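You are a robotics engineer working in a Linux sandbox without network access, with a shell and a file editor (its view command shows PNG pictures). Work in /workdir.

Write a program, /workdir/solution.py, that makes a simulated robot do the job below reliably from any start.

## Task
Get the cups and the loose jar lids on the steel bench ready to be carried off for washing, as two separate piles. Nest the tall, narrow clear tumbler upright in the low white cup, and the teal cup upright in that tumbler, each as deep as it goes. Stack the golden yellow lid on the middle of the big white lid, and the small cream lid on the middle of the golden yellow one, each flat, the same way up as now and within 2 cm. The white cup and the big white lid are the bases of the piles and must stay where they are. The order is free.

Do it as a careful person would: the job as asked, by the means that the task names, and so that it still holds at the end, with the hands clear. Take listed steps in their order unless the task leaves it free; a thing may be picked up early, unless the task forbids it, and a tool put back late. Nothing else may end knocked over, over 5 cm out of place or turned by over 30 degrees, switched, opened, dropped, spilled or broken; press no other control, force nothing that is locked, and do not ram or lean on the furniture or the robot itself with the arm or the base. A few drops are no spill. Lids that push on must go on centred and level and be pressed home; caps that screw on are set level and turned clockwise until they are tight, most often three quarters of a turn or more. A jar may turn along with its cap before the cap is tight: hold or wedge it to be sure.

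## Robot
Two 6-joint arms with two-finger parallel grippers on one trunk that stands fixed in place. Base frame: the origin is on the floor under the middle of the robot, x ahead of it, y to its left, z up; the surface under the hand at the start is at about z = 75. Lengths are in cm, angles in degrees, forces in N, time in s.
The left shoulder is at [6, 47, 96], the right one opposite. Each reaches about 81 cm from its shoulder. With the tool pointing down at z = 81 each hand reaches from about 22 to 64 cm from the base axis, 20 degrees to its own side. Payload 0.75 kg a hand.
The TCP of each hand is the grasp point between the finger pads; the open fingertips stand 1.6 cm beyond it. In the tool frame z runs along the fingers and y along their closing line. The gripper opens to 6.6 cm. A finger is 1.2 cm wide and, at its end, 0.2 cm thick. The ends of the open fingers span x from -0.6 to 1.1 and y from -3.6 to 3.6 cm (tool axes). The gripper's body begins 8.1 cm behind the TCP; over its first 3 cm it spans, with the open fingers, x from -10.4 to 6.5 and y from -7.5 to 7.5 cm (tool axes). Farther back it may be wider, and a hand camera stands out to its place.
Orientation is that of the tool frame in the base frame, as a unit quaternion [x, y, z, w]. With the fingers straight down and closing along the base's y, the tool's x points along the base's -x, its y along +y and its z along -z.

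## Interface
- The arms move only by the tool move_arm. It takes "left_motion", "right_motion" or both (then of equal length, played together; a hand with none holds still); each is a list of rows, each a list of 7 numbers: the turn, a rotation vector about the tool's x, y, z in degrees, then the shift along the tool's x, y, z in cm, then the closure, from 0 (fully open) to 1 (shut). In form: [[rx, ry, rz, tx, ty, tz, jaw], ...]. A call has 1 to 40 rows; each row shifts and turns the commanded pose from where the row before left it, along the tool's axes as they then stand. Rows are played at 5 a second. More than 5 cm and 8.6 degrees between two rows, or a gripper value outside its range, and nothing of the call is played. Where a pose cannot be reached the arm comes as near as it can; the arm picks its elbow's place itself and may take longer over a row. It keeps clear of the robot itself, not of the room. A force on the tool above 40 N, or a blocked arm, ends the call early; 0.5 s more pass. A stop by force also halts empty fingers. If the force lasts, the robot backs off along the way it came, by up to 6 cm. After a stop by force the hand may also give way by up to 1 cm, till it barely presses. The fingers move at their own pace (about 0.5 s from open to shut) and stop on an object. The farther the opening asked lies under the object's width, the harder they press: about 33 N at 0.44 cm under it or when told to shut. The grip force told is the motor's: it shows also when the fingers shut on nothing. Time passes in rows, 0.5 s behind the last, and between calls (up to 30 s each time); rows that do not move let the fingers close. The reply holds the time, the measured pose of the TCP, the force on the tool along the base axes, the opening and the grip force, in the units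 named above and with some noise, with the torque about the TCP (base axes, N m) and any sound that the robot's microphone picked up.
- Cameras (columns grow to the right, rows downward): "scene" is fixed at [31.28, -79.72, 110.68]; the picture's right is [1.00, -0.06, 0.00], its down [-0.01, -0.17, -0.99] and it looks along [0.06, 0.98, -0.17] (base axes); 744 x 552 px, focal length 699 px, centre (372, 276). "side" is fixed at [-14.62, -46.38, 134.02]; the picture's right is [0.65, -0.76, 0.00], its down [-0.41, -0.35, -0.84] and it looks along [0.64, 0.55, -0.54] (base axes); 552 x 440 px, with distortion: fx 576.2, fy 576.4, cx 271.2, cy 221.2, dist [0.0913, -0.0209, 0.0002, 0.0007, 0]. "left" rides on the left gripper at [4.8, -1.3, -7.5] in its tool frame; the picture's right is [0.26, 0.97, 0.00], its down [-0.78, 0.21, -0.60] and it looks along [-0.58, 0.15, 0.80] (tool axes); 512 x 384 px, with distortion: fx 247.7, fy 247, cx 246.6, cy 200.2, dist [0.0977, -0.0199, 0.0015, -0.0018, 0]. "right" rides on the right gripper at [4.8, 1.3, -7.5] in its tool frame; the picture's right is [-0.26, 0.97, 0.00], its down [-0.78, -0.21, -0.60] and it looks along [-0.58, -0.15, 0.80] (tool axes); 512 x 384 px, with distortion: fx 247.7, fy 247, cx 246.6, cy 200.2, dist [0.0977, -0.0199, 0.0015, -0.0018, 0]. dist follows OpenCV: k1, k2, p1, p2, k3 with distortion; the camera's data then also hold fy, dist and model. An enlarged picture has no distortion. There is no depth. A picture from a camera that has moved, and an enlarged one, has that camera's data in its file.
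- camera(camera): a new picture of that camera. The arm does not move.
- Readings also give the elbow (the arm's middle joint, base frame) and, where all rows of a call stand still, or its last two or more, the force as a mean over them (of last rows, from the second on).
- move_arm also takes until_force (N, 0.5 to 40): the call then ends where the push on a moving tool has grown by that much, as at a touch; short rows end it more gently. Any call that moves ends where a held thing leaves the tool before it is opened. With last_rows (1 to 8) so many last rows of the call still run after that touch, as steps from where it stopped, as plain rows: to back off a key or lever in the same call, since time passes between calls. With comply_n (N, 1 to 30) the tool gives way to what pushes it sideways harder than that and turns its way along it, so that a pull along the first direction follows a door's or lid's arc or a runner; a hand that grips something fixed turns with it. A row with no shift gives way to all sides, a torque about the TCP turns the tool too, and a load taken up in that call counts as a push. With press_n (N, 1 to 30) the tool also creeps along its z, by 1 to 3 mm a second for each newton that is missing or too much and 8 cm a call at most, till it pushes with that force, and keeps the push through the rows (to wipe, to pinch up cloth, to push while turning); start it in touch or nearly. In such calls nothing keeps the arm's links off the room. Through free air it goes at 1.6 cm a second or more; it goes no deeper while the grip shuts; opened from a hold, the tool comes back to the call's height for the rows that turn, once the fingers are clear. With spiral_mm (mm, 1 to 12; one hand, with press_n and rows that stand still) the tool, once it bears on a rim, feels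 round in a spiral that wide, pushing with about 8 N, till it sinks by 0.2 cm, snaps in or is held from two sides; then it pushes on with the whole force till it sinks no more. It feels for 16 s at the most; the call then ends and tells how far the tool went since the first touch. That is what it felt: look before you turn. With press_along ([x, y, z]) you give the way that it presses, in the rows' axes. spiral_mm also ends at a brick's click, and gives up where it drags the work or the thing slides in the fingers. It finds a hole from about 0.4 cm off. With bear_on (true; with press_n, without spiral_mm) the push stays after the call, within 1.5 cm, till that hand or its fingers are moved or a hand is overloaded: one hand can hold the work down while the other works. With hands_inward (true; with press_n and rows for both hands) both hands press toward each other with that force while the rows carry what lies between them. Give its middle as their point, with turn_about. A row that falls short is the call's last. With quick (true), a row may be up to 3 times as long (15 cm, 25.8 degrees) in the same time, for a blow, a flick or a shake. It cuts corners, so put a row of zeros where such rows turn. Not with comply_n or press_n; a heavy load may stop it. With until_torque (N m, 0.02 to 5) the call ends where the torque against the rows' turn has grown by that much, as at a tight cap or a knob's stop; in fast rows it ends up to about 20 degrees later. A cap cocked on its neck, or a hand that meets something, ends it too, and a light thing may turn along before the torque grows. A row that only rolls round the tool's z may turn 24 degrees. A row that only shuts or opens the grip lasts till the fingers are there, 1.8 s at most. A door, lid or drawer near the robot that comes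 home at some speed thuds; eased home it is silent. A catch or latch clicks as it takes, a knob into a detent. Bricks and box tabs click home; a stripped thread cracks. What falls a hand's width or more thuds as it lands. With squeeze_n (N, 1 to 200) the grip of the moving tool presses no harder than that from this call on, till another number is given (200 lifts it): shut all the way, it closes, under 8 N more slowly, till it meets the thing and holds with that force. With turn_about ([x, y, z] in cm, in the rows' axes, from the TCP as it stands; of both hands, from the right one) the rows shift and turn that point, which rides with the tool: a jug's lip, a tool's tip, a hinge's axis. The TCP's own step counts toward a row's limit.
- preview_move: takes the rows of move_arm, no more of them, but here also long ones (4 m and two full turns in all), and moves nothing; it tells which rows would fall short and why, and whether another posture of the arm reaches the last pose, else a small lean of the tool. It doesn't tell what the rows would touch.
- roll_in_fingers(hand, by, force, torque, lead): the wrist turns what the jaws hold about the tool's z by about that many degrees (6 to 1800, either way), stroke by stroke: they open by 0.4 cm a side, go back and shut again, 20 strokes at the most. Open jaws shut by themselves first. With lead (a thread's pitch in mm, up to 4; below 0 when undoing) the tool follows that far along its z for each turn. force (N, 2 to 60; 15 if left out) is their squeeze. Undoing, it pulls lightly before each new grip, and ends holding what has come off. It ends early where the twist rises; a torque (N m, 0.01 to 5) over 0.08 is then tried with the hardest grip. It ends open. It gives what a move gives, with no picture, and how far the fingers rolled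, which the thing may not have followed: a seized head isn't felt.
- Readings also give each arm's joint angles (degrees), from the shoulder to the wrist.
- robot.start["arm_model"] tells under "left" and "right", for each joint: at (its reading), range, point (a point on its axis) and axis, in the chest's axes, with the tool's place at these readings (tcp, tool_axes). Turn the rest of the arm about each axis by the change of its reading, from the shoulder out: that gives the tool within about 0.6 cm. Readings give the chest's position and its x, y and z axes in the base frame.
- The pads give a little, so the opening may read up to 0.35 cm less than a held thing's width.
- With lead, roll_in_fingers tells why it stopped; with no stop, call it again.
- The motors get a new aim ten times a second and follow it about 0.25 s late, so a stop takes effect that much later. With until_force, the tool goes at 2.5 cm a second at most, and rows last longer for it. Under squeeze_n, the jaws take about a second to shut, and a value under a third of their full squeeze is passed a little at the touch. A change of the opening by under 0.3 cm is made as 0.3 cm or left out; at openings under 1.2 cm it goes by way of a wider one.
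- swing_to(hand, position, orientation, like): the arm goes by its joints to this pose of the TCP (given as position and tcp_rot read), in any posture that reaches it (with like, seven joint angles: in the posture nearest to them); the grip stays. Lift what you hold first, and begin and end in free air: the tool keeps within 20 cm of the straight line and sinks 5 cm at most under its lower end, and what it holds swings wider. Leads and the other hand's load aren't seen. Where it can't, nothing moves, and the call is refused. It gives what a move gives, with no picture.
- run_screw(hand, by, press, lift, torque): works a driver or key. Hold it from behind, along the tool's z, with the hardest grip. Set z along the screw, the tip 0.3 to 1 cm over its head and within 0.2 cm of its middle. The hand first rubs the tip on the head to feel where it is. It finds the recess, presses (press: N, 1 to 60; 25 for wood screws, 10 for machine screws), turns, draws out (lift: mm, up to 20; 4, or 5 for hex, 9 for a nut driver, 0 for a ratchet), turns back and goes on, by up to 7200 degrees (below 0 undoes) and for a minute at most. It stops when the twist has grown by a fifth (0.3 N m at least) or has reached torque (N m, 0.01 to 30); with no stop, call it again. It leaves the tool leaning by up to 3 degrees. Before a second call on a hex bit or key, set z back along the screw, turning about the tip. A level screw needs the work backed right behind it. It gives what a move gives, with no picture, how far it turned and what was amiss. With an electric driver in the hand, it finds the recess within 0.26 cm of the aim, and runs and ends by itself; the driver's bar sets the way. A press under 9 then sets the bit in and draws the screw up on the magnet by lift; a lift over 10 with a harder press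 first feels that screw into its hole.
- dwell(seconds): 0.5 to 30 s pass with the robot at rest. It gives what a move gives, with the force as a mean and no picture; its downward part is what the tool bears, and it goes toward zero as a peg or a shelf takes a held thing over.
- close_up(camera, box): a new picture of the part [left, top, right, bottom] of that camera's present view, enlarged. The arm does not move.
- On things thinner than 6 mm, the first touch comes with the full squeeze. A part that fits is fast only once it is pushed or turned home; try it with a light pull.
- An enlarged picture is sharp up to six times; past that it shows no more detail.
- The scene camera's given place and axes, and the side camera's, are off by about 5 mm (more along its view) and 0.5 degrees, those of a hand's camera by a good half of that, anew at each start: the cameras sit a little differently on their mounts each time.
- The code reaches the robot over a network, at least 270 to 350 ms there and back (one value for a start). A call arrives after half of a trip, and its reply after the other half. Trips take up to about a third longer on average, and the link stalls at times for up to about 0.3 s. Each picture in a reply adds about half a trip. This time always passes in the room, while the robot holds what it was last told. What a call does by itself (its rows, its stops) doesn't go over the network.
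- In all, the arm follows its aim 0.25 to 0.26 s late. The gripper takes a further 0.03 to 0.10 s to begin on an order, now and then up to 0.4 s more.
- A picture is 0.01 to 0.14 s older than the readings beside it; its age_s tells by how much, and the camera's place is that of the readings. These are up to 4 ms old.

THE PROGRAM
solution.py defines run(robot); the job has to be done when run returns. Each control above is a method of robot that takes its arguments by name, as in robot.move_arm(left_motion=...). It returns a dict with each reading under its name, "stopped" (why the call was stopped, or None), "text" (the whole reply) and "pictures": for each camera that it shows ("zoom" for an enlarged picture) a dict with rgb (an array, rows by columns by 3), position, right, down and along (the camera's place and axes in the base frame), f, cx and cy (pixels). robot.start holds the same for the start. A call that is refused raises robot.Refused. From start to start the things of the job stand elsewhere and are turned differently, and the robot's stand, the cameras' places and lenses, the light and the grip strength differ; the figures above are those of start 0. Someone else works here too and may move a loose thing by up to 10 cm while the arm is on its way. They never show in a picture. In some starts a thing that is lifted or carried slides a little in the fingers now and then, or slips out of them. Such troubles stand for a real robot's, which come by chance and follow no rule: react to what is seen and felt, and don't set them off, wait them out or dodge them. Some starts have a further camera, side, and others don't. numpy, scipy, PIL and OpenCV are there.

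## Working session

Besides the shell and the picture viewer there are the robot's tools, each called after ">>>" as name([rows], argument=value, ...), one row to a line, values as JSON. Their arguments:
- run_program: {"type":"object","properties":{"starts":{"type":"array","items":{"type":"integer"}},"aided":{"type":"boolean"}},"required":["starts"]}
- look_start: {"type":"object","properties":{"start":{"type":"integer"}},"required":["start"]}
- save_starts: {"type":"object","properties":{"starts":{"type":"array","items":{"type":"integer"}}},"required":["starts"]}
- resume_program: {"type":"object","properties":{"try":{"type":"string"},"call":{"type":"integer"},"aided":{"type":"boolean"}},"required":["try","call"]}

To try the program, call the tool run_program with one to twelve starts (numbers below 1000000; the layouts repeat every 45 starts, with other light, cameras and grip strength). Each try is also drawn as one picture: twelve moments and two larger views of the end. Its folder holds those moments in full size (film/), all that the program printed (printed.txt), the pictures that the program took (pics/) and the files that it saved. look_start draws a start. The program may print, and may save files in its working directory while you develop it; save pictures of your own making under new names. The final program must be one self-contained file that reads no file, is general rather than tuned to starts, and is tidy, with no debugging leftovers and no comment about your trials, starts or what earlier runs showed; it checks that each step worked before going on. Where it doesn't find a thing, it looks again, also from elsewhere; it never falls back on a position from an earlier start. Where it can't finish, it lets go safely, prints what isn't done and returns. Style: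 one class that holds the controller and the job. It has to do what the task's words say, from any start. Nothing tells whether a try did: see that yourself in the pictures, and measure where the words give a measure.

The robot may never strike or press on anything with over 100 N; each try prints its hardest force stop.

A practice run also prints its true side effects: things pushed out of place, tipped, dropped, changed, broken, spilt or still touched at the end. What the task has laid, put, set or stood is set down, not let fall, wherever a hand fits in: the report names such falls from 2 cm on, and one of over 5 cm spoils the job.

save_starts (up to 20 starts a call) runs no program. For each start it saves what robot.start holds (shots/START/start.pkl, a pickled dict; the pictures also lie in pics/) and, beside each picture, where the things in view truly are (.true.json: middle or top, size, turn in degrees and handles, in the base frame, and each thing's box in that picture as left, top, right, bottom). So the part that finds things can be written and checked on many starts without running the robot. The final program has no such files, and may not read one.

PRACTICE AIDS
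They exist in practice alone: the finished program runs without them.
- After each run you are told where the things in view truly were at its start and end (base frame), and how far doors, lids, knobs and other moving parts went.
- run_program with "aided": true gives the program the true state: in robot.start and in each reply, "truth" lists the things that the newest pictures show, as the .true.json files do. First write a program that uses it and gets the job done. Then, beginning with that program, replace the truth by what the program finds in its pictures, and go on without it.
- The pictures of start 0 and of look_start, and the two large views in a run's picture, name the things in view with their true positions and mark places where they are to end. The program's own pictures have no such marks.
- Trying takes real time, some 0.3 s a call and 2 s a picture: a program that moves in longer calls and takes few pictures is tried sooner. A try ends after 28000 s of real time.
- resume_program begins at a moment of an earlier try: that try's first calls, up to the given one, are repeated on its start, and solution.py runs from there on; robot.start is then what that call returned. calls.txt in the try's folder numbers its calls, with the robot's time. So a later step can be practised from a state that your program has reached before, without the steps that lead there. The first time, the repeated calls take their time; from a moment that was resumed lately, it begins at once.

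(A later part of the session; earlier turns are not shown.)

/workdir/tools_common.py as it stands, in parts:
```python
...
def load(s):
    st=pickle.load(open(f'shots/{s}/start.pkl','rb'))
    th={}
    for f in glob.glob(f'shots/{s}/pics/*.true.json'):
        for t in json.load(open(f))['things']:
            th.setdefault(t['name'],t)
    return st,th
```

View /workdir/view/m0.png

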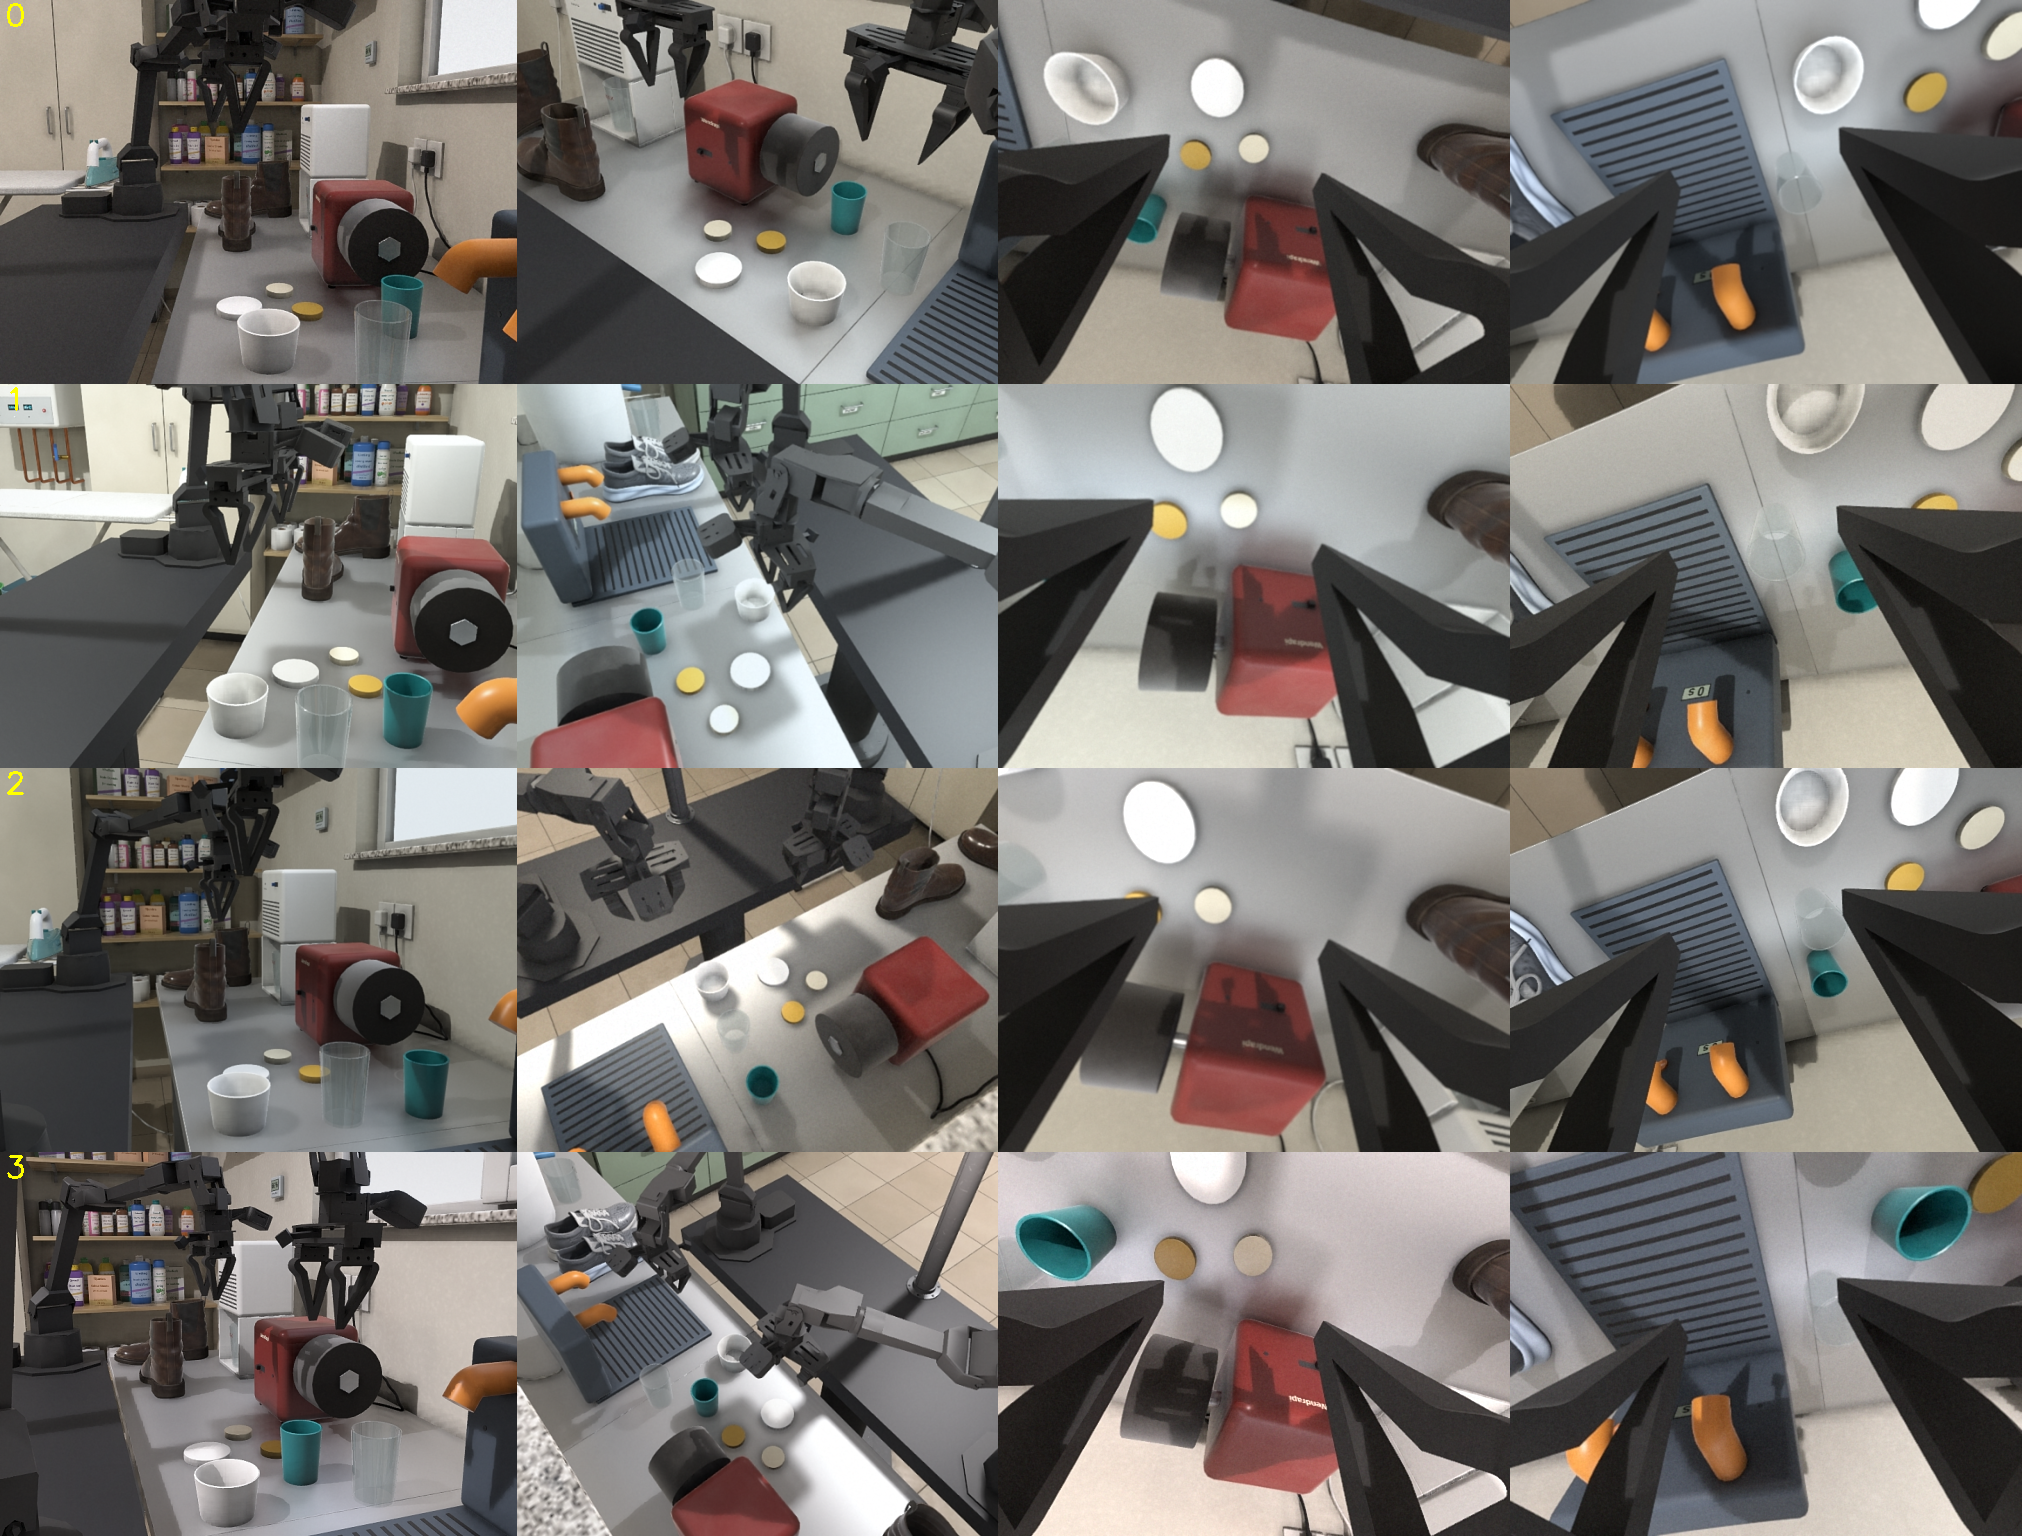

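View /workdir/view/m1.png

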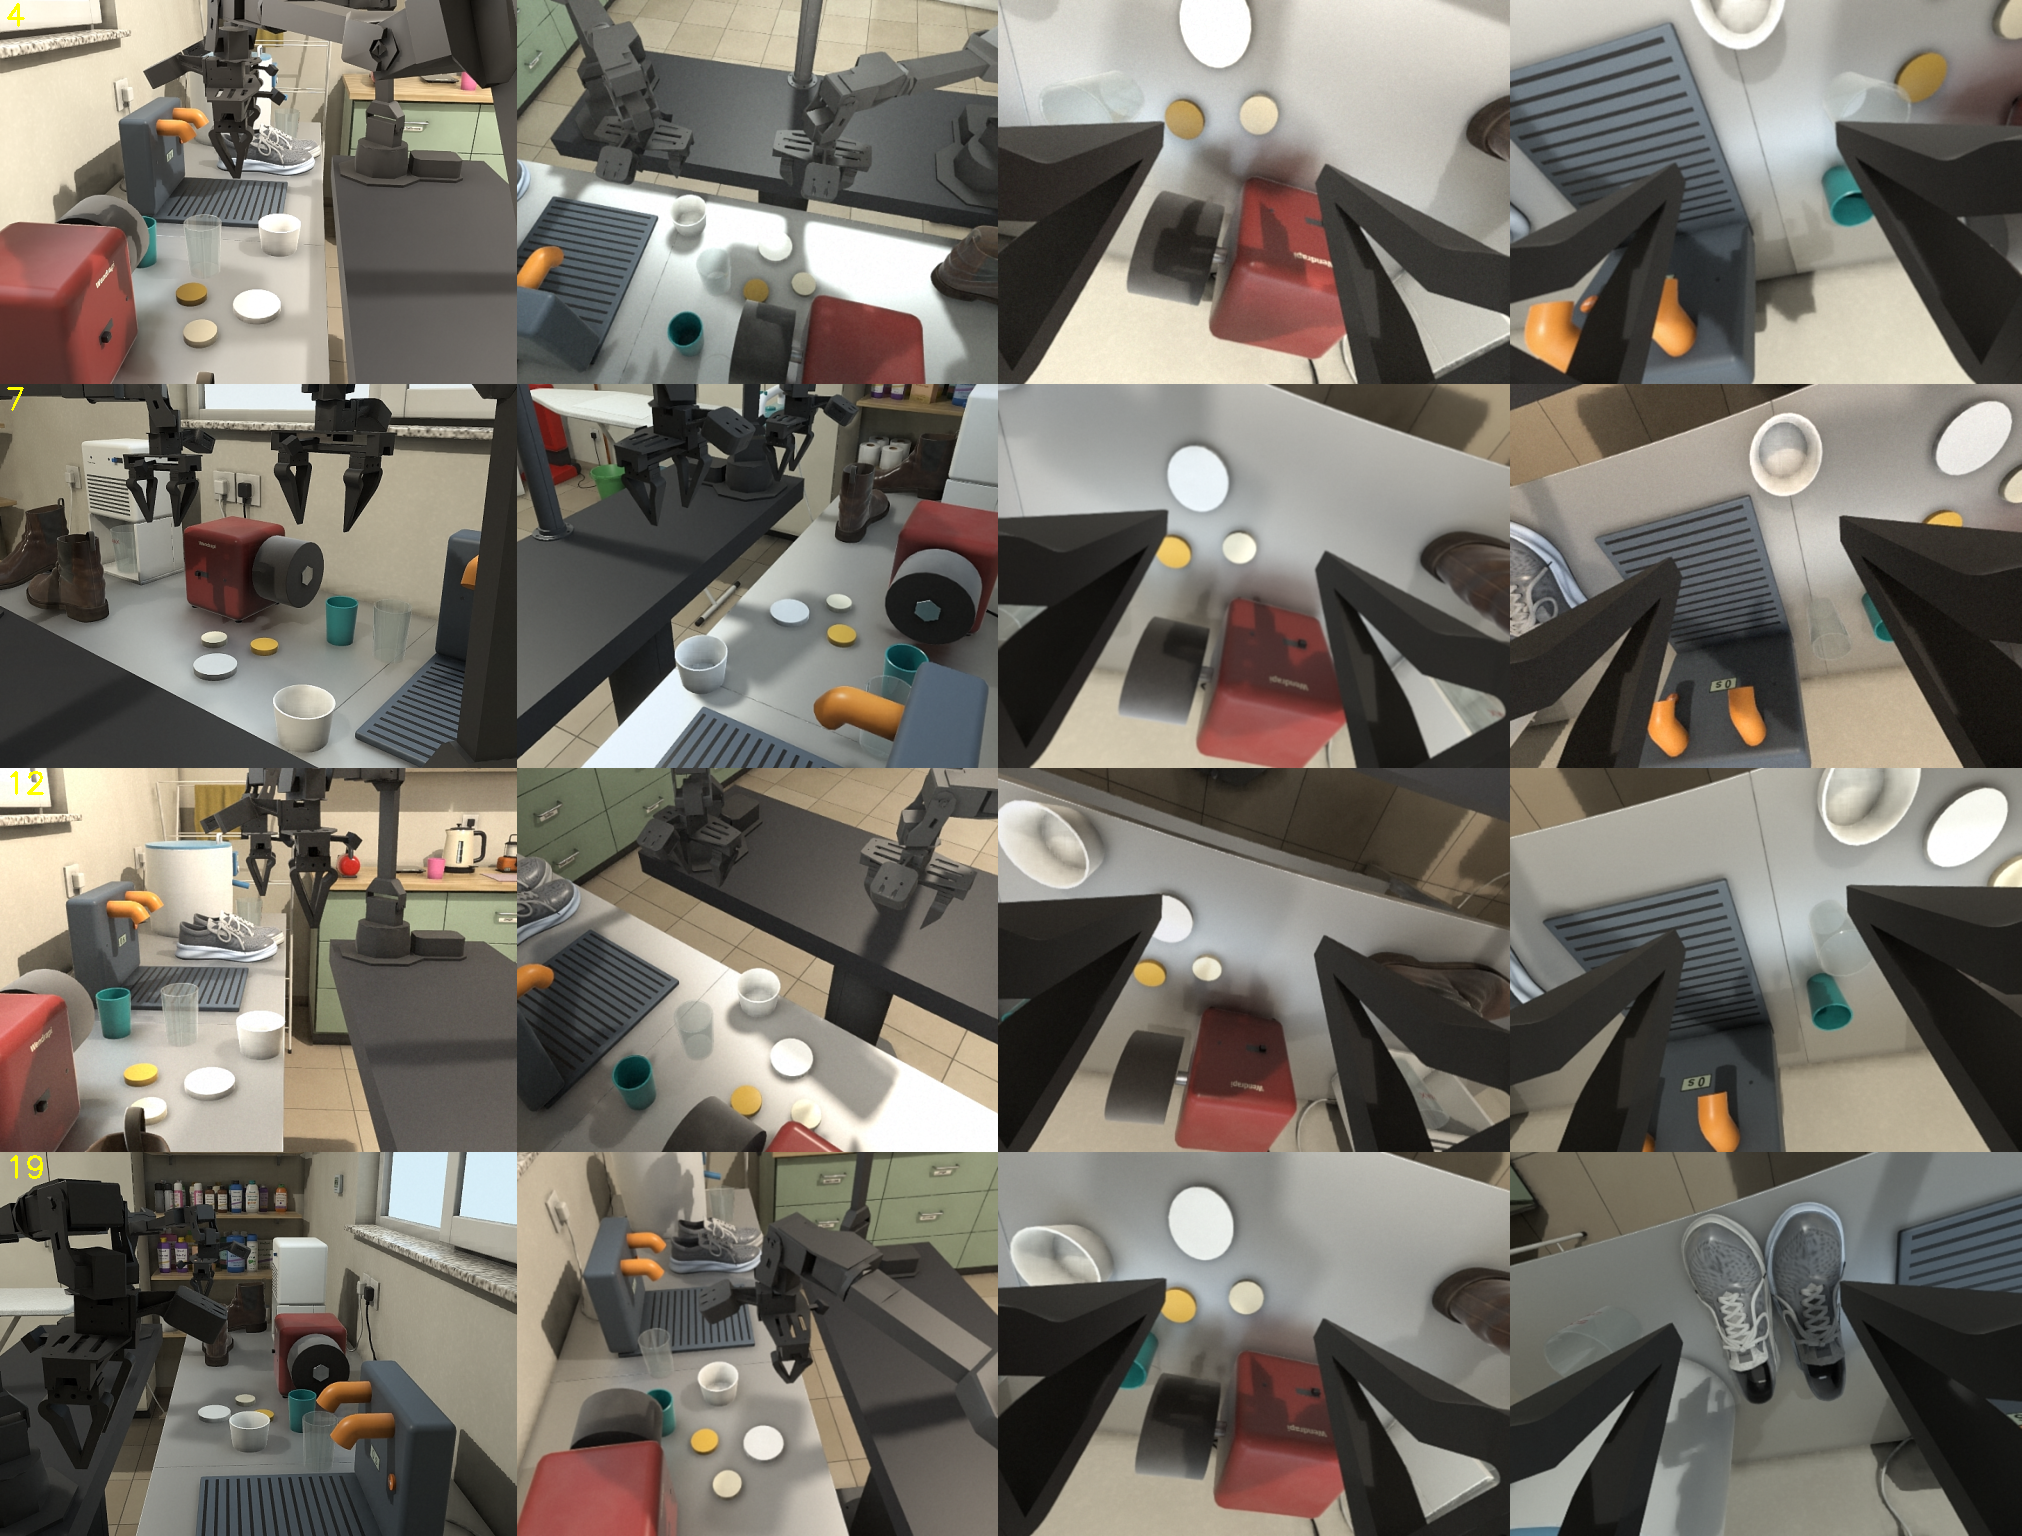

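```bash
cd /workdir; cat > solution.py <<'E'
import numpy as np, pickle, os, sys, time
def run(robot):
    print(os.getcwd(), sys.version, os.cpu_count())
    s=robot.start
    print(s.keys())
    print(s['truth'])
    tr=s['truth']
    r=robot.camera(camera='scene')
    print(r['text'], r.keys())
    print(r['truth'])
    for box in ([330,420,450,550],[490,380,630,550],[300,395,480,475]):
        r=robot.close_up(camera='scene',box=box)
        print({k:(v if k!='rgb' else v.shape) for k,v in r['pictures']['zoom'].items()}, r['t'] if 't' in r else None)
    for box in ([350,195,490,350],[295,285,395,385],[195,240,320,340]):
        r=robot.close_up(camera='side',box=box)
        print({k:(v if k!='rgb' else v.shape) for k,v in r['pictures']['zoom'].items()})
    r=robot.close_up(camera='right',box=[240,130,340,230])
    print({k:(v if k!='rgb' else v.shape) for k,v in r['pictures']['zoom'].items()})
    r=robot.move_arm(right_motion=[[0,0,0,0,0,0,1]]*3)
    print(r['text'], r.keys(), list(r['pictures']))
    print(r['truth'])
    r=robot.preview_move(right_motion=[[0,0,0,-40,0,20,1]])
    print(r['text'], r.keys())
    r=robot.dwell(seconds=0.5)
    print(r['text'], r.keys())
    print(dir(robot))
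E
```

```text
(no output)
```

>>> run_program(starts=[0], aided=true)

```text
start 0: the program ran to its end; ended at 8 s after 11 calls; force stops 0; side effects: none; picture: runs/003_start0/film.png
truly, at the start (base frame, cm): tooth glass middle [50.1, -22.7, 80.3], turned -96.0 degrees; weighing cup middle [36.0, -15.4, 78.0], turned 20.0 degrees; rinsing cup middle [58.1, -7.3, 79.3], turned 14.0 degrees; day cream lid middle [44.0, 0.0, 75.6], turned 90.0 degrees; night cream lid middle [32.0, 2.0, 75.6], turned 90.0 degrees; eye balm lid middle [40.0, 10.0, 75.6], turned 90.0 degrees; shoe polisher switch middle [48.5, 23.0, 85.0], slid to 0.0 (shut 0.0, open 2.2); polishing brush middle [58.0, 4.3, 87.0], turned to -0.0 degrees (shut 0.0, open 360.0); shoe dryer middle [48.5, -42.0, 87.5], turned -90.0 degrees; shoe polisher middle [58.0, 19.0, 85.0], turned -90.0 degrees
truly, at the end (base frame, cm): tooth glass middle [50.1, -22.7, 80.3], turned -96.0 degrees; weighing cup middle [36.0, -15.4, 78.0], turned 20.0 degrees; rinsing cup middle [58.1, -7.3, 79.3], turned 14.0 degrees; day cream lid middle [44.0, 0.0, 75.6], turned 90.0 degrees; night cream lid middle [32.0, 2.0, 75.6], turned 90.0 degrees; eye balm lid middle [40.0, 10.0, 75.6], turned 90.0 degrees; shoe polisher switch middle [48.5, 23.0, 85.0], slid to 0.0 (shut 0.0, open 2.2); polishing brush middle [58.0, 4.3, 87.0], turned to -0.0 degrees (shut 0.0, open 360.0); shoe dryer middle [48.5, -42.0, 87.5], turned -90.0 degrees; shoe polisher middle [58.0, 19.0, 85.0], turned -90.0 degrees
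truly, parts that move: shoe polisher switch slides from 0 (shut) to 22 (open) mm: 0 at the start, 0 to 0 on the way, 0 at the end; polishing brush turns from 0 (shut) to 360 (open) degrees: -0 at the start, -0 to -0 on the way, -0 at the end
her switch', 'centre': [48.5, 23.0, 85.0], 'handles': [[48.3, 23.0, 85.0]], 'moves': 'slides', 'axis': [0.0, -1.0, 0.0], 'now': 0.0, 'shut_open': [0.0, 2.2]}, {'name': 'polishing brush', 'centre': [58.0, 4.3, 87.0], 'moves': 'turns', 'axis': [0.0, -1.0, 0.0], 'pivot': [58.0, 9.0, 87.0], 'now': -0.0, 'shut_open': [0.0, 360.0]}, {'name': 'shoe dryer', 'centre': [48.5, -42.0, 87.5], 'size': [28.0, 37.0, 25.0], 'yaw': -90.0, 'tilt': 0, 'foot_top_z': [75.0, 100.0]}, {'name': 'shoe polisher', 'centre': [58.0, 19.0, 85.0], 'size': [20.0, 18.0, 20.0], 'yaw': -90.0, 'tilt': 0, 'foot_top_z': [75.0, 95.0]}]
right hand would fall short: row 1 (row 1: the arm is stretched; short by 15.7 cm and 0.0 degrees; no clear posture reaches the last pose from here) dict_keys(['stopped', 'text', 'right hand would fall short', 'truth', 'pictures'])
t: 7.6
left_position: [28.35, 6.29, 110.11]
left_tcp_rot: [0.0, 1.0, 0.007, -0.004]
left_contact_force: [-5.7, 9.7, -7.1]
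left_mean force: [-5.58, 10.28, -7.44]
left_wrist_torque: [-0.14, -0.11, 0.0]
left_width: 6.6
left_finger_force: 0.0
left_joint angles: [61.2, 25.6, 0.0, 45.7, 0.0, 109.7, 61.2]
left_elbow: [14.81, 30.89, 120.49]
right_position: [32.76, -26.09, 110.13]
right_tcp_rot: [-0.001, 1.0, -0.003, -0.003]
right_contact_force: [-1.6, -1.5, -1.4]
right_mean force: [-1.27, -1.73, -1.62]
right_wrist_torque: [0.12, -0.19, 0.01]
right_width: 0.0
right_finger_force: 24.0
right_joint angles: [38.1, -3.0, 0.0, 85.6, -0.1, 97.9, 37.9]
right_elbow: [9.5, -44.29, 126.29]
chest position: [0.02, 0.01, 96.01]
chest axes: [[1.0, 0.0, 0.0], [0.0, 1.0, 0.0], [0.0, 0.0, 1.0]] dict_keys(['stopped', 'text', 't', 'left_position', 'left_tcp_rot', 'left_contact_force', 'left_mean force', 'left_wrist_torque', 'left_width', 'left_finger_force', 'left_joint angles', 'left_elbow', 'right_position', 'right_tcp_rot', 'right_contact_force', 'right_mean force', 'right_wrist_torque', 'right_width', 'right_finger_force', 'right_joint angles', 'right_elbow', 'chest position', 'chest axes', 'truth', 'pictures'])
['Refused', '__class__', '__delattr__', '__dict__', '__dir__', '__doc__', '__eq__', '__firstlineno__', '__format__', '__ge__', '__getattr__', '__getattribute__', '__getstate__', '__gt__', '__hash__', '__init__', '__init_subclass__', '__le__', '__lt__', '__module__', '__ne__', '__new__', '__reduce__', '__reduce_ex__', '__repr__', '__setattr__', '__sizeof__', '__static_attributes__', '__str__', '__subclasshook__', '__weakref__', '_answer', '_n', 'start']
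```

```bash
cd /workdir; ls -R runs/003_start0; cut -c1-700 runs/003_start0/printed.txt | head -60; cat runs/003_start0/calls.txt; python3 -c "
import cv2,glob
for f in sorted(glob.glob('runs/003_start0/*/*.png')): print(f,cv2.imread(f).shape)"
```

```text
runs/003_start0:
calls.txt
film
film.png
pics
printed.txt
solution.py

runs/003_start0/film:
00_0s.png
01_0s.png
02_0s.png
03_0s.png
04_0s.png
05_0s.png
06_6s.png
07_6s.png
08_6s.png
09_6s.png
10_8s.png
11_8s.png

runs/003_start0/pics:
000_left.json
000_left.png
000_right.json
000_right.png
000_scene.json
000_scene.png
000_side.json
000_side.png
001_scene.json
001_scene.png
002_zoom.json
002_zoom.png
003_zoom.json
003_zoom.png
004_zoom.json
004_zoom.png
005_zoom.json
005_zoom.png
006_zoom.json
006_zoom.png
007_zoom.json
007_zoom.png
008_zoom.json
008_zoom.png
/workdir/runs/003_start0 3.13.15 (main, Aug  5 2026, 12:25:43) [GCC 15.3.0] 2
dict_keys(['stopped', 'text', 't', 'left_position', 'left_tcp_rot', 'left_contact_force', 'left_wrist_torque', 'left_width', 'left_finger_force', 'left_joint angles', 'left_elbow', 'right_position', 'right_tcp_rot', 'right_contact_force', 'right_wrist_torque', 'right_width', 'right_finger_force', 'right_joint angles', 'right_elbow', 'chest position', 'chest axes', 'truth', 'pictures', 'arm_model'])
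[{'name': 'tooth glass', 'centre': [50.1, -22.7, 80.3], 'size': [7.2, 6.8, 10.5], 'yaw': -96.0, 'tilt': 0, 'foot_top_z': [75.0, 85.5]}, {'name': 'weighing cup', 'centre': [36.0, -15.4, 78.0], 'size': [9.0, 8.6, 6.0], 'yaw': 20.0, 'tilt': 0, 'foot_top_z': [75.0, 81.0]}, {'name': 'rinsing cup', 'centre': [58.1, -7.3, 79.3], 'size': [6.6, 6.3, 8.5], 'yaw': 14.0, 'tilt': 0, 'foot_top_z': [75.0, 83.5]}, {'name': 'day cream lid', 'centre': [44.0, 0.0, 75.6], 'size': [5.6, 5.6, 1.3], 'yaw': 90.0, 'tilt': 0, 'foot_top_z': [75.0, 76.3]}, {'name': 'night cream lid', 'centre': [32.0, 2.0, 75.6], 'size': [8.2, 8.2, 1.3], 'yaw': 90.0, 'tilt': 0, 'foot_top_z': [75.0, 76.3]}, {'name': 'eye balm lid', 'cent
taken dict_keys(['stopped', 'text', 'taken', 'truth', 'pictures'])
[{'name': 'tooth glass', 'centre': [50.1, -22.7, 80.3], 'size': [7.2, 6.8, 10.5], 'yaw': -96.0, 'tilt': 0, 'foot_top_z': [75.0, 85.5]}, {'name': 'weighing cup', 'centre': [36.0, -15.4, 78.0], 'size': [9.0, 8.6, 6.0], 'yaw': 20.0, 'tilt': 0, 'foot_top_z': [75.0, 81.0]}, {'name': 'rinsing cup', 'centre': [58.1, -7.3, 79.3], 'size': [6.6, 6.3, 8.5], 'yaw': 14.0, 'tilt': 0, 'foot_top_z': [75.0, 83.5]}, {'name': 'day cream lid', 'centre': [44.0, 0.0, 75.6], 'size': [5.6, 5.6, 1.3], 'yaw': 90.0, 'tilt': 0, 'foot_top_z': [75.0, 76.3]}, {'name': 'night cream lid', 'centre': [32.0, 2.0, 75.6], 'size': [8.2, 8.2, 1.3], 'yaw': 90.0, 'tilt': 0, 'foot_top_z': [75.0, 76.3]}, {'name': 'eye balm lid', 'cent
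{'position': array([ 31.28, -79.72, 110.68]), 'right': array([ 0.9983, -0.0584,  0.    ]), 'down': array([-0.01  , -0.1708, -0.9853]), 'along': array([ 0.0576,  0.9836, -0.1711]), 'f': 2967.3, 'cx': 295.6, 'cy': -611.4, 'age_s': 0.04, 'rgb': (552, 744, 3)} None
{'position': array([ 31.28, -79.72, 110.68]), 'right': array([ 0.9983, -0.0584,  0.    ]), 'down': array([-0.01  , -0.1708, -0.9853]), 'along': array([ 0.0576,  0.9836, -0.1711]), 'f': 2269.1, 'cx': -238.4, 'cy': -337.7, 'age_s': 0.039, 'rgb': (552, 744, 3)} None
{'position': array([ 31.28, -79.72, 110.68]), 'right': array([ 0.9983, -0.0584,  0.    ]), 'down': array([-0.01  , -0.1708, -0.9853]), 'along': array([ 0.0576,  0.9836, -0.1711]), 'f': 2888.4, 'cx': 297.6, 'cy': -381.2, 'age_s': 0.035, 'rgb': (552, 744, 3)} None
{'position': array([-14.62, -46.38, 134.02]), 'right': array([ 0.6542, -0.7563,  0.    ]), 'down': array([-0.4052, -0.3505, -0.8444]), 'along': array([ 0.6386,  0.5524, -0.5357]), 'f': 1656.4, 'cx': -147.0, 'cy': 75.0, 'age_s': 0.041, 'rgb': (443, 552, 3)}
{'position': array([-14.62, -46.38, 134.02]), 'right': array([ 0.6542, -0.7563,  0.    ]), 'down': array([-0.4052, -0.3505, -0.8444]), 'along': array([ 0.6386,  0.5524, -0.5357]), 'f': 2575.2, 'cx': -52.0, 'cy': -283.5, 'age_s': 0.054, 'rgb': (443, 552, 3)}
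{'position': array([-14.62, -46.38, 134.02]), 'right': array([ 0.6542, -0.7563,  0.    ]), 'down': array([-0.4052, -0.3505, -0.8444]), 'along': array([ 0.6386,  0.5524, -0.5357]), 'f': 2546.7, 'cx': 336.3, 'cy': -81.5, 'age_s': 0.053, 'rgb': (443, 552, 3)}
{'position': array([ 28.06, -24.71, 117.57]), 'right': array([ 0.2557,  0.9667, -0.0106]), 'down': array([ 0.7797, -0.1998,  0.5934]), 'along': array([ 0.5715, -0.16  , -0.8048]), 'f': 953.7, 'cx': 90.7, 'cy': 269.2, 'age_s': 0.042, 'rgb': (384, 512, 3)}
t: 5.8
left_position: [28.34, 6.29, 110.09]
left_tcp_rot: [0.0, 1.0, 0.008, -0.004]
left_contact_force: [-5.7, 11.0, -8.1]
left_mean force: [-6.62, 12.11, -8.94]
left_wrist_torque: [-0.19, -0.19, -0.03]
left_width: 6.6
left_finger_force: 0.0
left_joint angles: [61.2, 25.6, 0.0, 45.7, 0.0, 109.6, 61.2]
left_elbow: [14.81, 30.89, 120.49]
right_position: [32.76, -26.1, 110.13]
right_tcp_rot: [-0.001, 1.0, -0.003, -0.003]
right_contact_force: [-1.3, -1.9, -1.4]
right_mean force: [-2.04, -1.95, -2.47]
right_wrist_torque: [0.17, -0.24, 0.05]
right_width: 0.0
right_finger_force: 23.7
right_joint angles: [38.0, -3.0, 0.0, 85.6, -0.1, 97.9, 37.9]
right_elbow: [9.5, -44.29, 126.29]
right joints allow a turn about the tool's z of: [130.0, -210.0]
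chest position: [0.02, 0.01, 96.01]
chest axes: [[1.0, 0.0, 0.0], [0.0, 1.0, 0.0], [0.0, 0.0, 1.0]] dict_keys(['stopped', 'text', 't', 'left_position', 'left_tcp_rot', 'left_contact_force', 'left_mean force', 'left_wrist_torque', 'left_width', 'left_finger_force', 'left_joint angles', 'left_elbow', 'right_position', 'right_tcp_rot', 'right_contact_force', 'right_mean force', 'right_wrist_torque', 'right_width', 'right_finger_force', 'right_joint angles', 'right_elbow', "right joints allow a turn about the tool's z of", 'chest position', 'chest axes', 'truth', 'pictures']) []
[{'name': 'tooth glass', 'centre': [50.1, -22.7, 80.3], 'size': [7.2, 6.8, 10.5], 'yaw': -96.0, 'tilt': 0, 'foot_top_z': [75.0, 85.5]}, {'name': 'weighing cup', 'centre': [36.0, -15.4, 78.0], 'size': [9.0, 8.6, 6.0], 'yaw': 20.0, 'tilt': 0, 'foot_top_z': [75.0, 81.0]}, {'name': 'rinsing cup', 'centre': [58.1, -7.3, 79.3], 'size': [6.6, 6.3, 8.5], 'yaw': 14.0, 'tilt': 0, 'foot_top_z': [75.0, 83.5]}, {'name': 'day cream lid', 'centre': [44.0, 0.0, 75.6], 'size': [5.6, 5.6, 1.3], 'yaw': 90.0, 'tilt': 0, 'foot_top_z': [75.0, 76.3]}, {'name': 'night cream lid', 'centre': [32.0, 2.0, 75.6], 'size': [8.2, 8.2, 1.3], 'yaw': 90.0, 'tilt': 0, 'foot_top_z': [75.0, 76.3]}, {'name': 'eye balm lid', 'cent
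right hand would fall short: row 1 (row 1: the arm is stretched; short by 15.7 cm and 0.0 degrees; no clear posture reaches the last pose from here) dict_keys(['stopped', 'text', 'right hand would fall short', 'truth', 'pictures'])
t: 7.6
left_position: [28.35, 6.29, 110.11]
left_tcp_rot: [0.0, 1.0, 0.007, -0.004]
left_contact_force: [-5.7, 9.7, -7.1]
left_mean force: [-5.58, 10.28, -7.44]
left_wrist_torque: [-0.14, -0.11, 0.0]
left_width: 6.6
left_finger_force: 0.0
left_joint angles: [61.2, 25.6, 0.0, 45.7, 0.0, 109.7, 61.2]
left_elbow: [14.81, 30.89, 120.49]
right_position: [32.76, -26.09, 110.13]
right_tcp_rot: [-0.001, 1.0, -0.003, -0.003]
right_contact_force: [-1.6, -1.5, -1.4]
right_mean force: [-1.27, -1.73, -1.62]
right_wrist_torque: [0.12, -0.19, 0.01]
right_width: 0.0
right_finger_force: 24.0
right_joint angles: [38.1, -3.0, 0.0, 85.6, -0.1, 97.9, 37.9]
right_elbow: [9.5, -44.29, 126.29]
chest position: [0.02, 0.01, 96.01]
chest axes: [[1.0, 0.0, 0.0], [0.0, 1.0, 0.0], [0.0, 0.0, 1.0]] dict_keys(['stopped', 'text', 't', 'left_position', 'left_tcp_rot', 'left_contact_force', 'left_mean force', 'left_wrist_torque', 'left_width', 'left_finger_force', 'left_joint angles', 'left_elbow', 'right_position', 'right_tcp_rot', 'right_contact_force', 'right_mean force', 'right_wrist_torque', 'right_width', 'right_finger_force', 'right_joint angles', 'right_elbow', 'chest position', 'chest axes', 'truth', 'pictures'])
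['Refused', '__class__', '__delattr__', '__dict__', '__dir__', '__doc__', '__eq__', '__firstlineno__', '__format__', '__ge__', '__getattr__', '__getattribute__', '__getstate__', '__gt__', '__hash__', '__init__', '__init_subclass__', '__le__', '__lt__', '__module__', '__ne__', '__new__', '__reduce__', '__reduce_ex__', '__repr__', '__setattr__', '__sizeof__', '__static_attributes__', '__str__', '__subclasshook__', '__weakref__', '_answer', '_n', 'start']
1 0.2 s camera
2 0.8 s close_up
3 1.2 s close_up
4 1.8 s close_up
5 2.2 s close_up
6 2.8 s close_up
7 3.3 s close_up
8 3.8 s close_up
9 5.8 s move_arm
10 6.2 s preview_move
11 7.6 s dwell
runs/003_start0/film/00_0s.png (400, 640, 3)
runs/003_start0/film/01_0s.png (400, 640, 3)
runs/003_start0/film/02_0s.png (400, 640, 3)
runs/003_start0/film/03_0s.png (400, 640, 3)
runs/003_start0/film/04_0s.png (400, 640, 3)
runs/003_start0/film/05_0s.png (400, 640, 3)
runs/003_start0/film/06_6s.png (400, 640, 3)
runs/003_start0/film/07_6s.png (400, 640, 3)
runs/003_start0/film/08_6s.png (400, 640, 3)
runs/003_start0/film/09_6s.png (400, 640, 3)
runs/003_start0/film/10_8s.png (400, 640, 3)
runs/003_start0/film/11_8s.png (400, 640, 3)
runs/003_start0/pics/000_left.png (384, 512, 3)
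runs/003_start0/pics/000_right.png (384, 512, 3)
runs/003_start0/pics/000_scene.png (552, 744, 3)
runs/003_start0/pics/000_side.png (440, 552, 3)
runs/003_start0/pics/001_scene.png (552, 744, 3)
runs/003_start0/pics/002_zoom.png (552, 744, 3)
runs/003_start0/pics/003_zoom.png (552, 744, 3)
runs/003_start0/pics/004_zoom.png (552, 744, 3)
runs/003_start0/pics/005_zoom.png (443, 552, 3)
runs/003_start0/pics/006_zoom.png (443, 552, 3)
runs/003_start0/pics/007_zoom.png (443, 552, 3)
runs/003_start0/pics/008_zoom.png (384, 512, 3)
```

```bash
cd /workdir; cat > grid.py <<'E'
import sys, cv2, numpy as np
# grid.py out cols cellw files...
out,cols,w=sys.argv[1],int(sys.argv[2]),int(sys.argv[3]); h=w*3//4
ims=[]
for f in sys.argv[4:]:
    im=cv2.imread(f); s=min(w/im.shape[1],h/im.shape[0])
    im=cv2.resize(im,None,fx=s,fy=s,interpolation=cv2.INTER_AREA if s<1 else cv2.INTER_CUBIC)[:h,:w]
    im=np.pad(im,((0,h-im.shape[0]),(0,w-im.shape[1]),(0,0))).copy()
    cv2.putText(im,f.split('/')[-1][:-4],(4,16),0,0.5,(0,255,255),1); ims.append(im)
while len(ims)%cols: ims.append(np.zeros((h,w,3),np.uint8))
cv2.imwrite(out,np.vstack([np.hstack(ims[i:i+cols]) for i in range(0,len(ims),cols)]))
E
python3 grid.py view/a.png 3 640 runs/003_start0/pics/00[2-8]_zoom.png runs/003_start0/film/11_8s.png
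```

```text
(no output)
```

View /workdir/view/a.png

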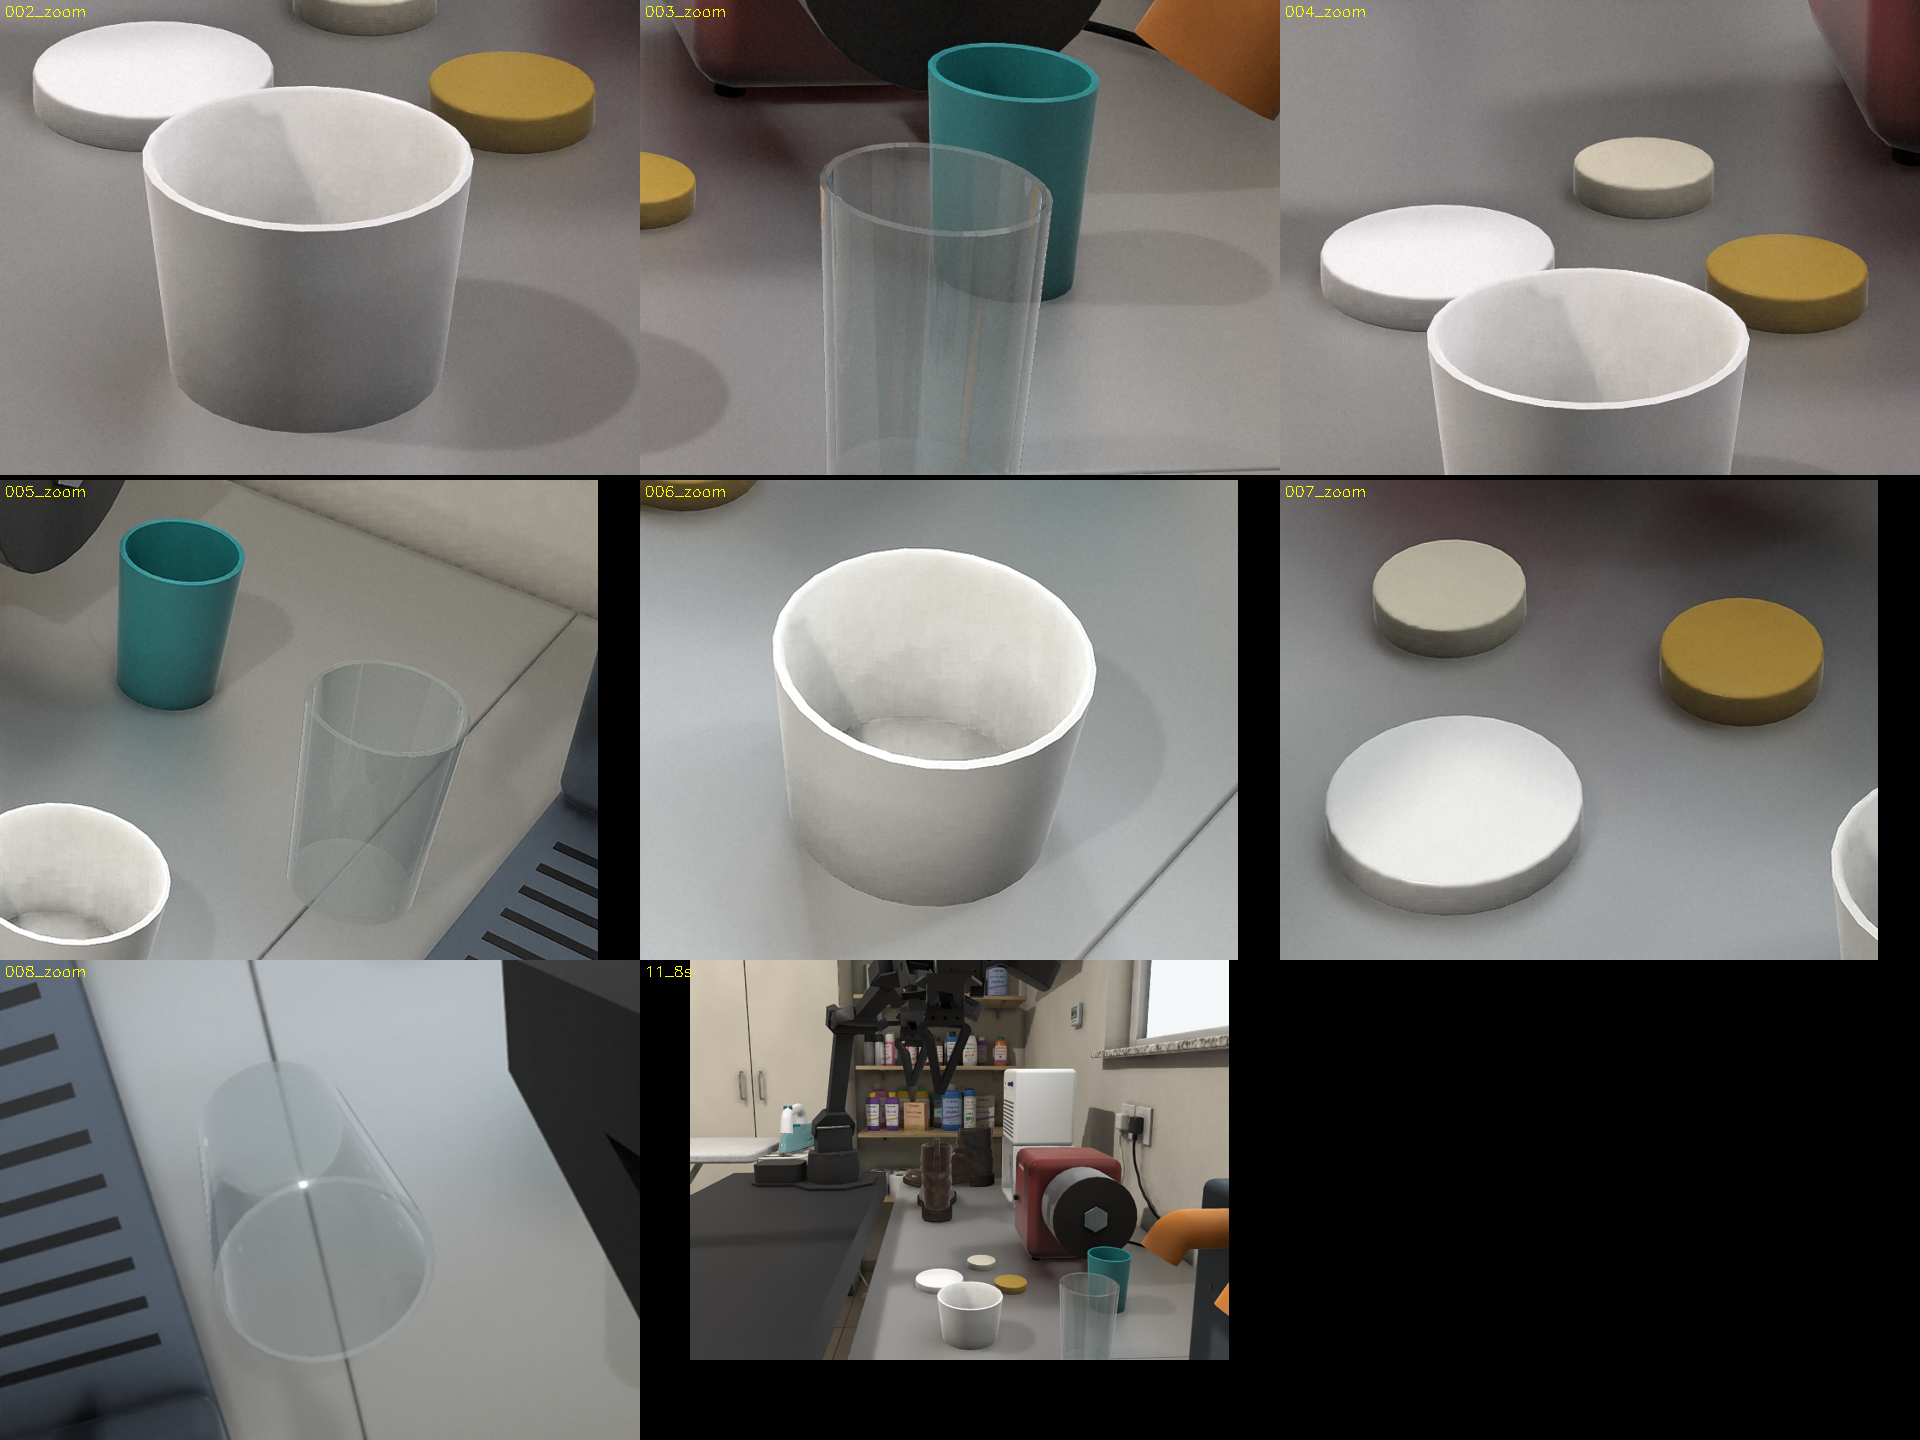

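```bash
cd /workdir; cat runs/003_start0/pics/002_zoom.json; echo; cat > geo.py <<'E'
import numpy as np, cv2, json
from scipy.optimize import minimize
from scipy.ndimage import map_coordinates, gaussian_filter
def loadpic(f):
    d=json.load(open(f[:-4]+'.json')); d['rgb']=cv2.imread(f)[...,::-1].copy(); return d
class Cam:
    def __init__(s,d):
        s.p=np.array(d['position'],float); s.R=np.array([d['right'],d['down'],d['along']],float)
        s.f=d['f']; s.fy=d.get('fy',d['f']); s.c=np.array([d['cx'],d['cy']]); s.k=np.array(d.get('dist',[0]*5),float); s.rgb=d['rgb']
    def proj(s,P):
        q=(P-s.p)@s.R.T; x=q[...,0]/q[...,2]; y=q[...,1]/q[...,2]; r2=x*x+y*y; k=s.k
        g=1+k[0]*r2+k[1]*r2*r2
        xd=x*g+2*k[2]*x*y+k[3]*(r2+2*x*x); yd=y*g+k[2]*(r2+2*y*y)+2*k[3]*x*y
        return np.stack([xd*s.f+s.c[0]-.5,yd*s.fy+s.c[1]-.5],-1)
def cupcurves(cam,x,y,z,h,rt,rb,w,clear=False):
    c=np.array([x,y,z]); d=cam.p-c; a0=np.arctan2(d[1],d[0]); D=np.hypot(d[0],d[1])
    k=(rt-rb)/h; al=np.arccos(np.clip((rb+k*d[2])/D,-1,1))
    def circ(r,zz,a): return c+np.stack([r*np.cos(a),r*np.sin(a),zz+0*a],-1)
    full=np.linspace(0,2*np.pi,120); out=[circ(rt,h,full)]
    if w: out.append(circ(rt-w,h,full))
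    out.append(circ(rb,0,a0+np.linspace(-al,al,60)))
    t=np.linspace(0,1,40)
    for sg in(-1,1): out.append(circ(rb+(rt-rb)*t,h*t,a0+sg*al+0*t))
    return out
def fit(cam,par,free,sigs=(4,2,1)):
    par=np.array(par,float)
    for sg in sigs:
        im=cam.rgb.astype(np.float32)
        gx=gaussian_filter(im,(sg,sg,0),order=(0,1,0)); gy=gaussian_filter(im,(sg,sg,0),order=(1,0,0))
        def cost(v):
            p=par.copy(); p[free]=v; tot=0
            for cv in cupcurves(cam,*p):
                uv=cam.proj(cv); t=np.gradient(uv,axis=0); t/=np.linalg.norm(t,axis=1)[:,None]+1e-9
                g=0
                for ch in range(3):
                    a=map_coordinates(gx[...,ch],uv.T[::-1],order=1); b=map_coordinates(gy[...,ch],uv.T[::-1],order=1)
                    g=g+(a*t[:,1]-b*t[:,0])**2
                tot+=np.sqrt(np.sqrt(g)).sum()
            return -tot
        v0=par[free]; r=minimize(cost,v0,method='Nelder-Mead',options=dict(initial_simplex=np.vstack([v0,v0+np.eye(len(v0))*0.04*sg]),xatol=2e-3,fatol=1e-2,maxfev=1500))
        par[free]=r.x
    return par
def draw(cam,par,im=None):
    im=cam.rgb[...,::-1].copy() if im is None else im
    for cv in cupcurves(cam,*par):
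        for u in cam.proj(cv)[::2]: cv2.circle(im,tuple(np.round(u*16).astype(int)),12,(0,0,255),-1,cv2.LINE_AA,4)
    return im
E
cat > m1.py <<'E'
from geo import *
P='runs/003_start0/pics/'
jobs=[('002',[36,-15.4,75,6,4.3,3.7,.3]),('006',[36,-15.4,75,6,4.3,3.7,.3]),('003',[58.1,-7.3,75,8.5,3.15,2.6,.3]),('005',[58.1,-7.3,75,8.5,3.15,2.6,.3]),('003',[50.1,-22.7,75,10.5,3.4,2.9,.3]),('005',[50.1,-22.7,75,10.5,3.4,2.9,.3]),
('007',[32,2,75,1.2,4.1,4.1,0]),('007',[44,0,75,1.2,2.8,2.8,0]),('007',[40,10,75,1.2,2.7,2.7,0])]
for i,(n,p) in enumerate(jobs):
    cam=Cam(loadpic(P+n+'_zoom.png'))
    best=None
    im=cam.rgb.astype(np.float32); sg=2
    gx=gaussian_filter(im,(sg,sg,0),order=(0,1,0)); gy=gaussian_filter(im,(sg,sg,0),order=(1,0,0))
    for dx in np.arange(-2,2,.12):
      for dy in np.arange(-2.5,2.5,.15):
        q=np.array(p,float); q[:2]+=dx,dy; tot=0
        for cv in cupcurves(cam,*q)[:2]:
            uv=cam.proj(cv); t=np.gradient(uv,axis=0); t/=np.linalg.norm(t,axis=1)[:,None]+1e-9
            ii=np.clip(np.round(uv).astype(int),0,[im.shape[1]-1,im.shape[0]-1])
            tot+=np.sqrt(np.linalg.norm(gx[ii[:,1],ii[:,0]]*t[:,1:]-gy[ii[:,1],ii[:,0]]*t[:,:1],axis=1)).sum()
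        if best is None or tot>best[0]: best=(tot,q)
    q=fit(cam,best[1],[0,1,4,5],(4,2))
    q=fit(cam,q,[0,1,3,4,5,6] if p[6] else [0,1,3,4,5],(2,1))
    print(n,np.round(q,2)); cv2.imwrite(f'view/g{i}.png',draw(cam,q))
E
python3 m1.py; python3 grid.py view/a.png 3 640 view/g[0-8].png
```

```text
{"position": [31.28, -79.72, 110.68], "right": [0.9983, -0.0584, 0.0], "down": [-0.01, -0.1708, -0.9853], "along": [0.0576, 0.9836, -0.1711], "f": 2967.3, "cx": 295.6, "cy": -611.4, "age_s": 0.04}
002 [ 36.47 -15.47  75.     5.93   4.44   3.73  -0.  ]
006 [ 35.97 -15.51  75.     6.07   4.48   3.67   0.29]
003 [58.32 -7.78 75.    8.44  3.26  2.67  0.34]
005 [58.21 -7.31 75.    8.5   2.99  2.75  0.  ]
003 [ 50.32 -22.91  75.    10.41   3.54   2.94   0.32]
005 [ 49.89 -22.85  75.    10.5    3.44   2.81   0.31]
007 [32.74  2.67 75.    0.49  4.12  4.72  0.  ]
007 [4.411e+01 3.000e-02 7.500e+01 1.270e+00 2.760e+00 2.710e+00 0.000e+00]
007 [40.25 10.19 75.    1.17  2.68  2.73  0.  ]
```

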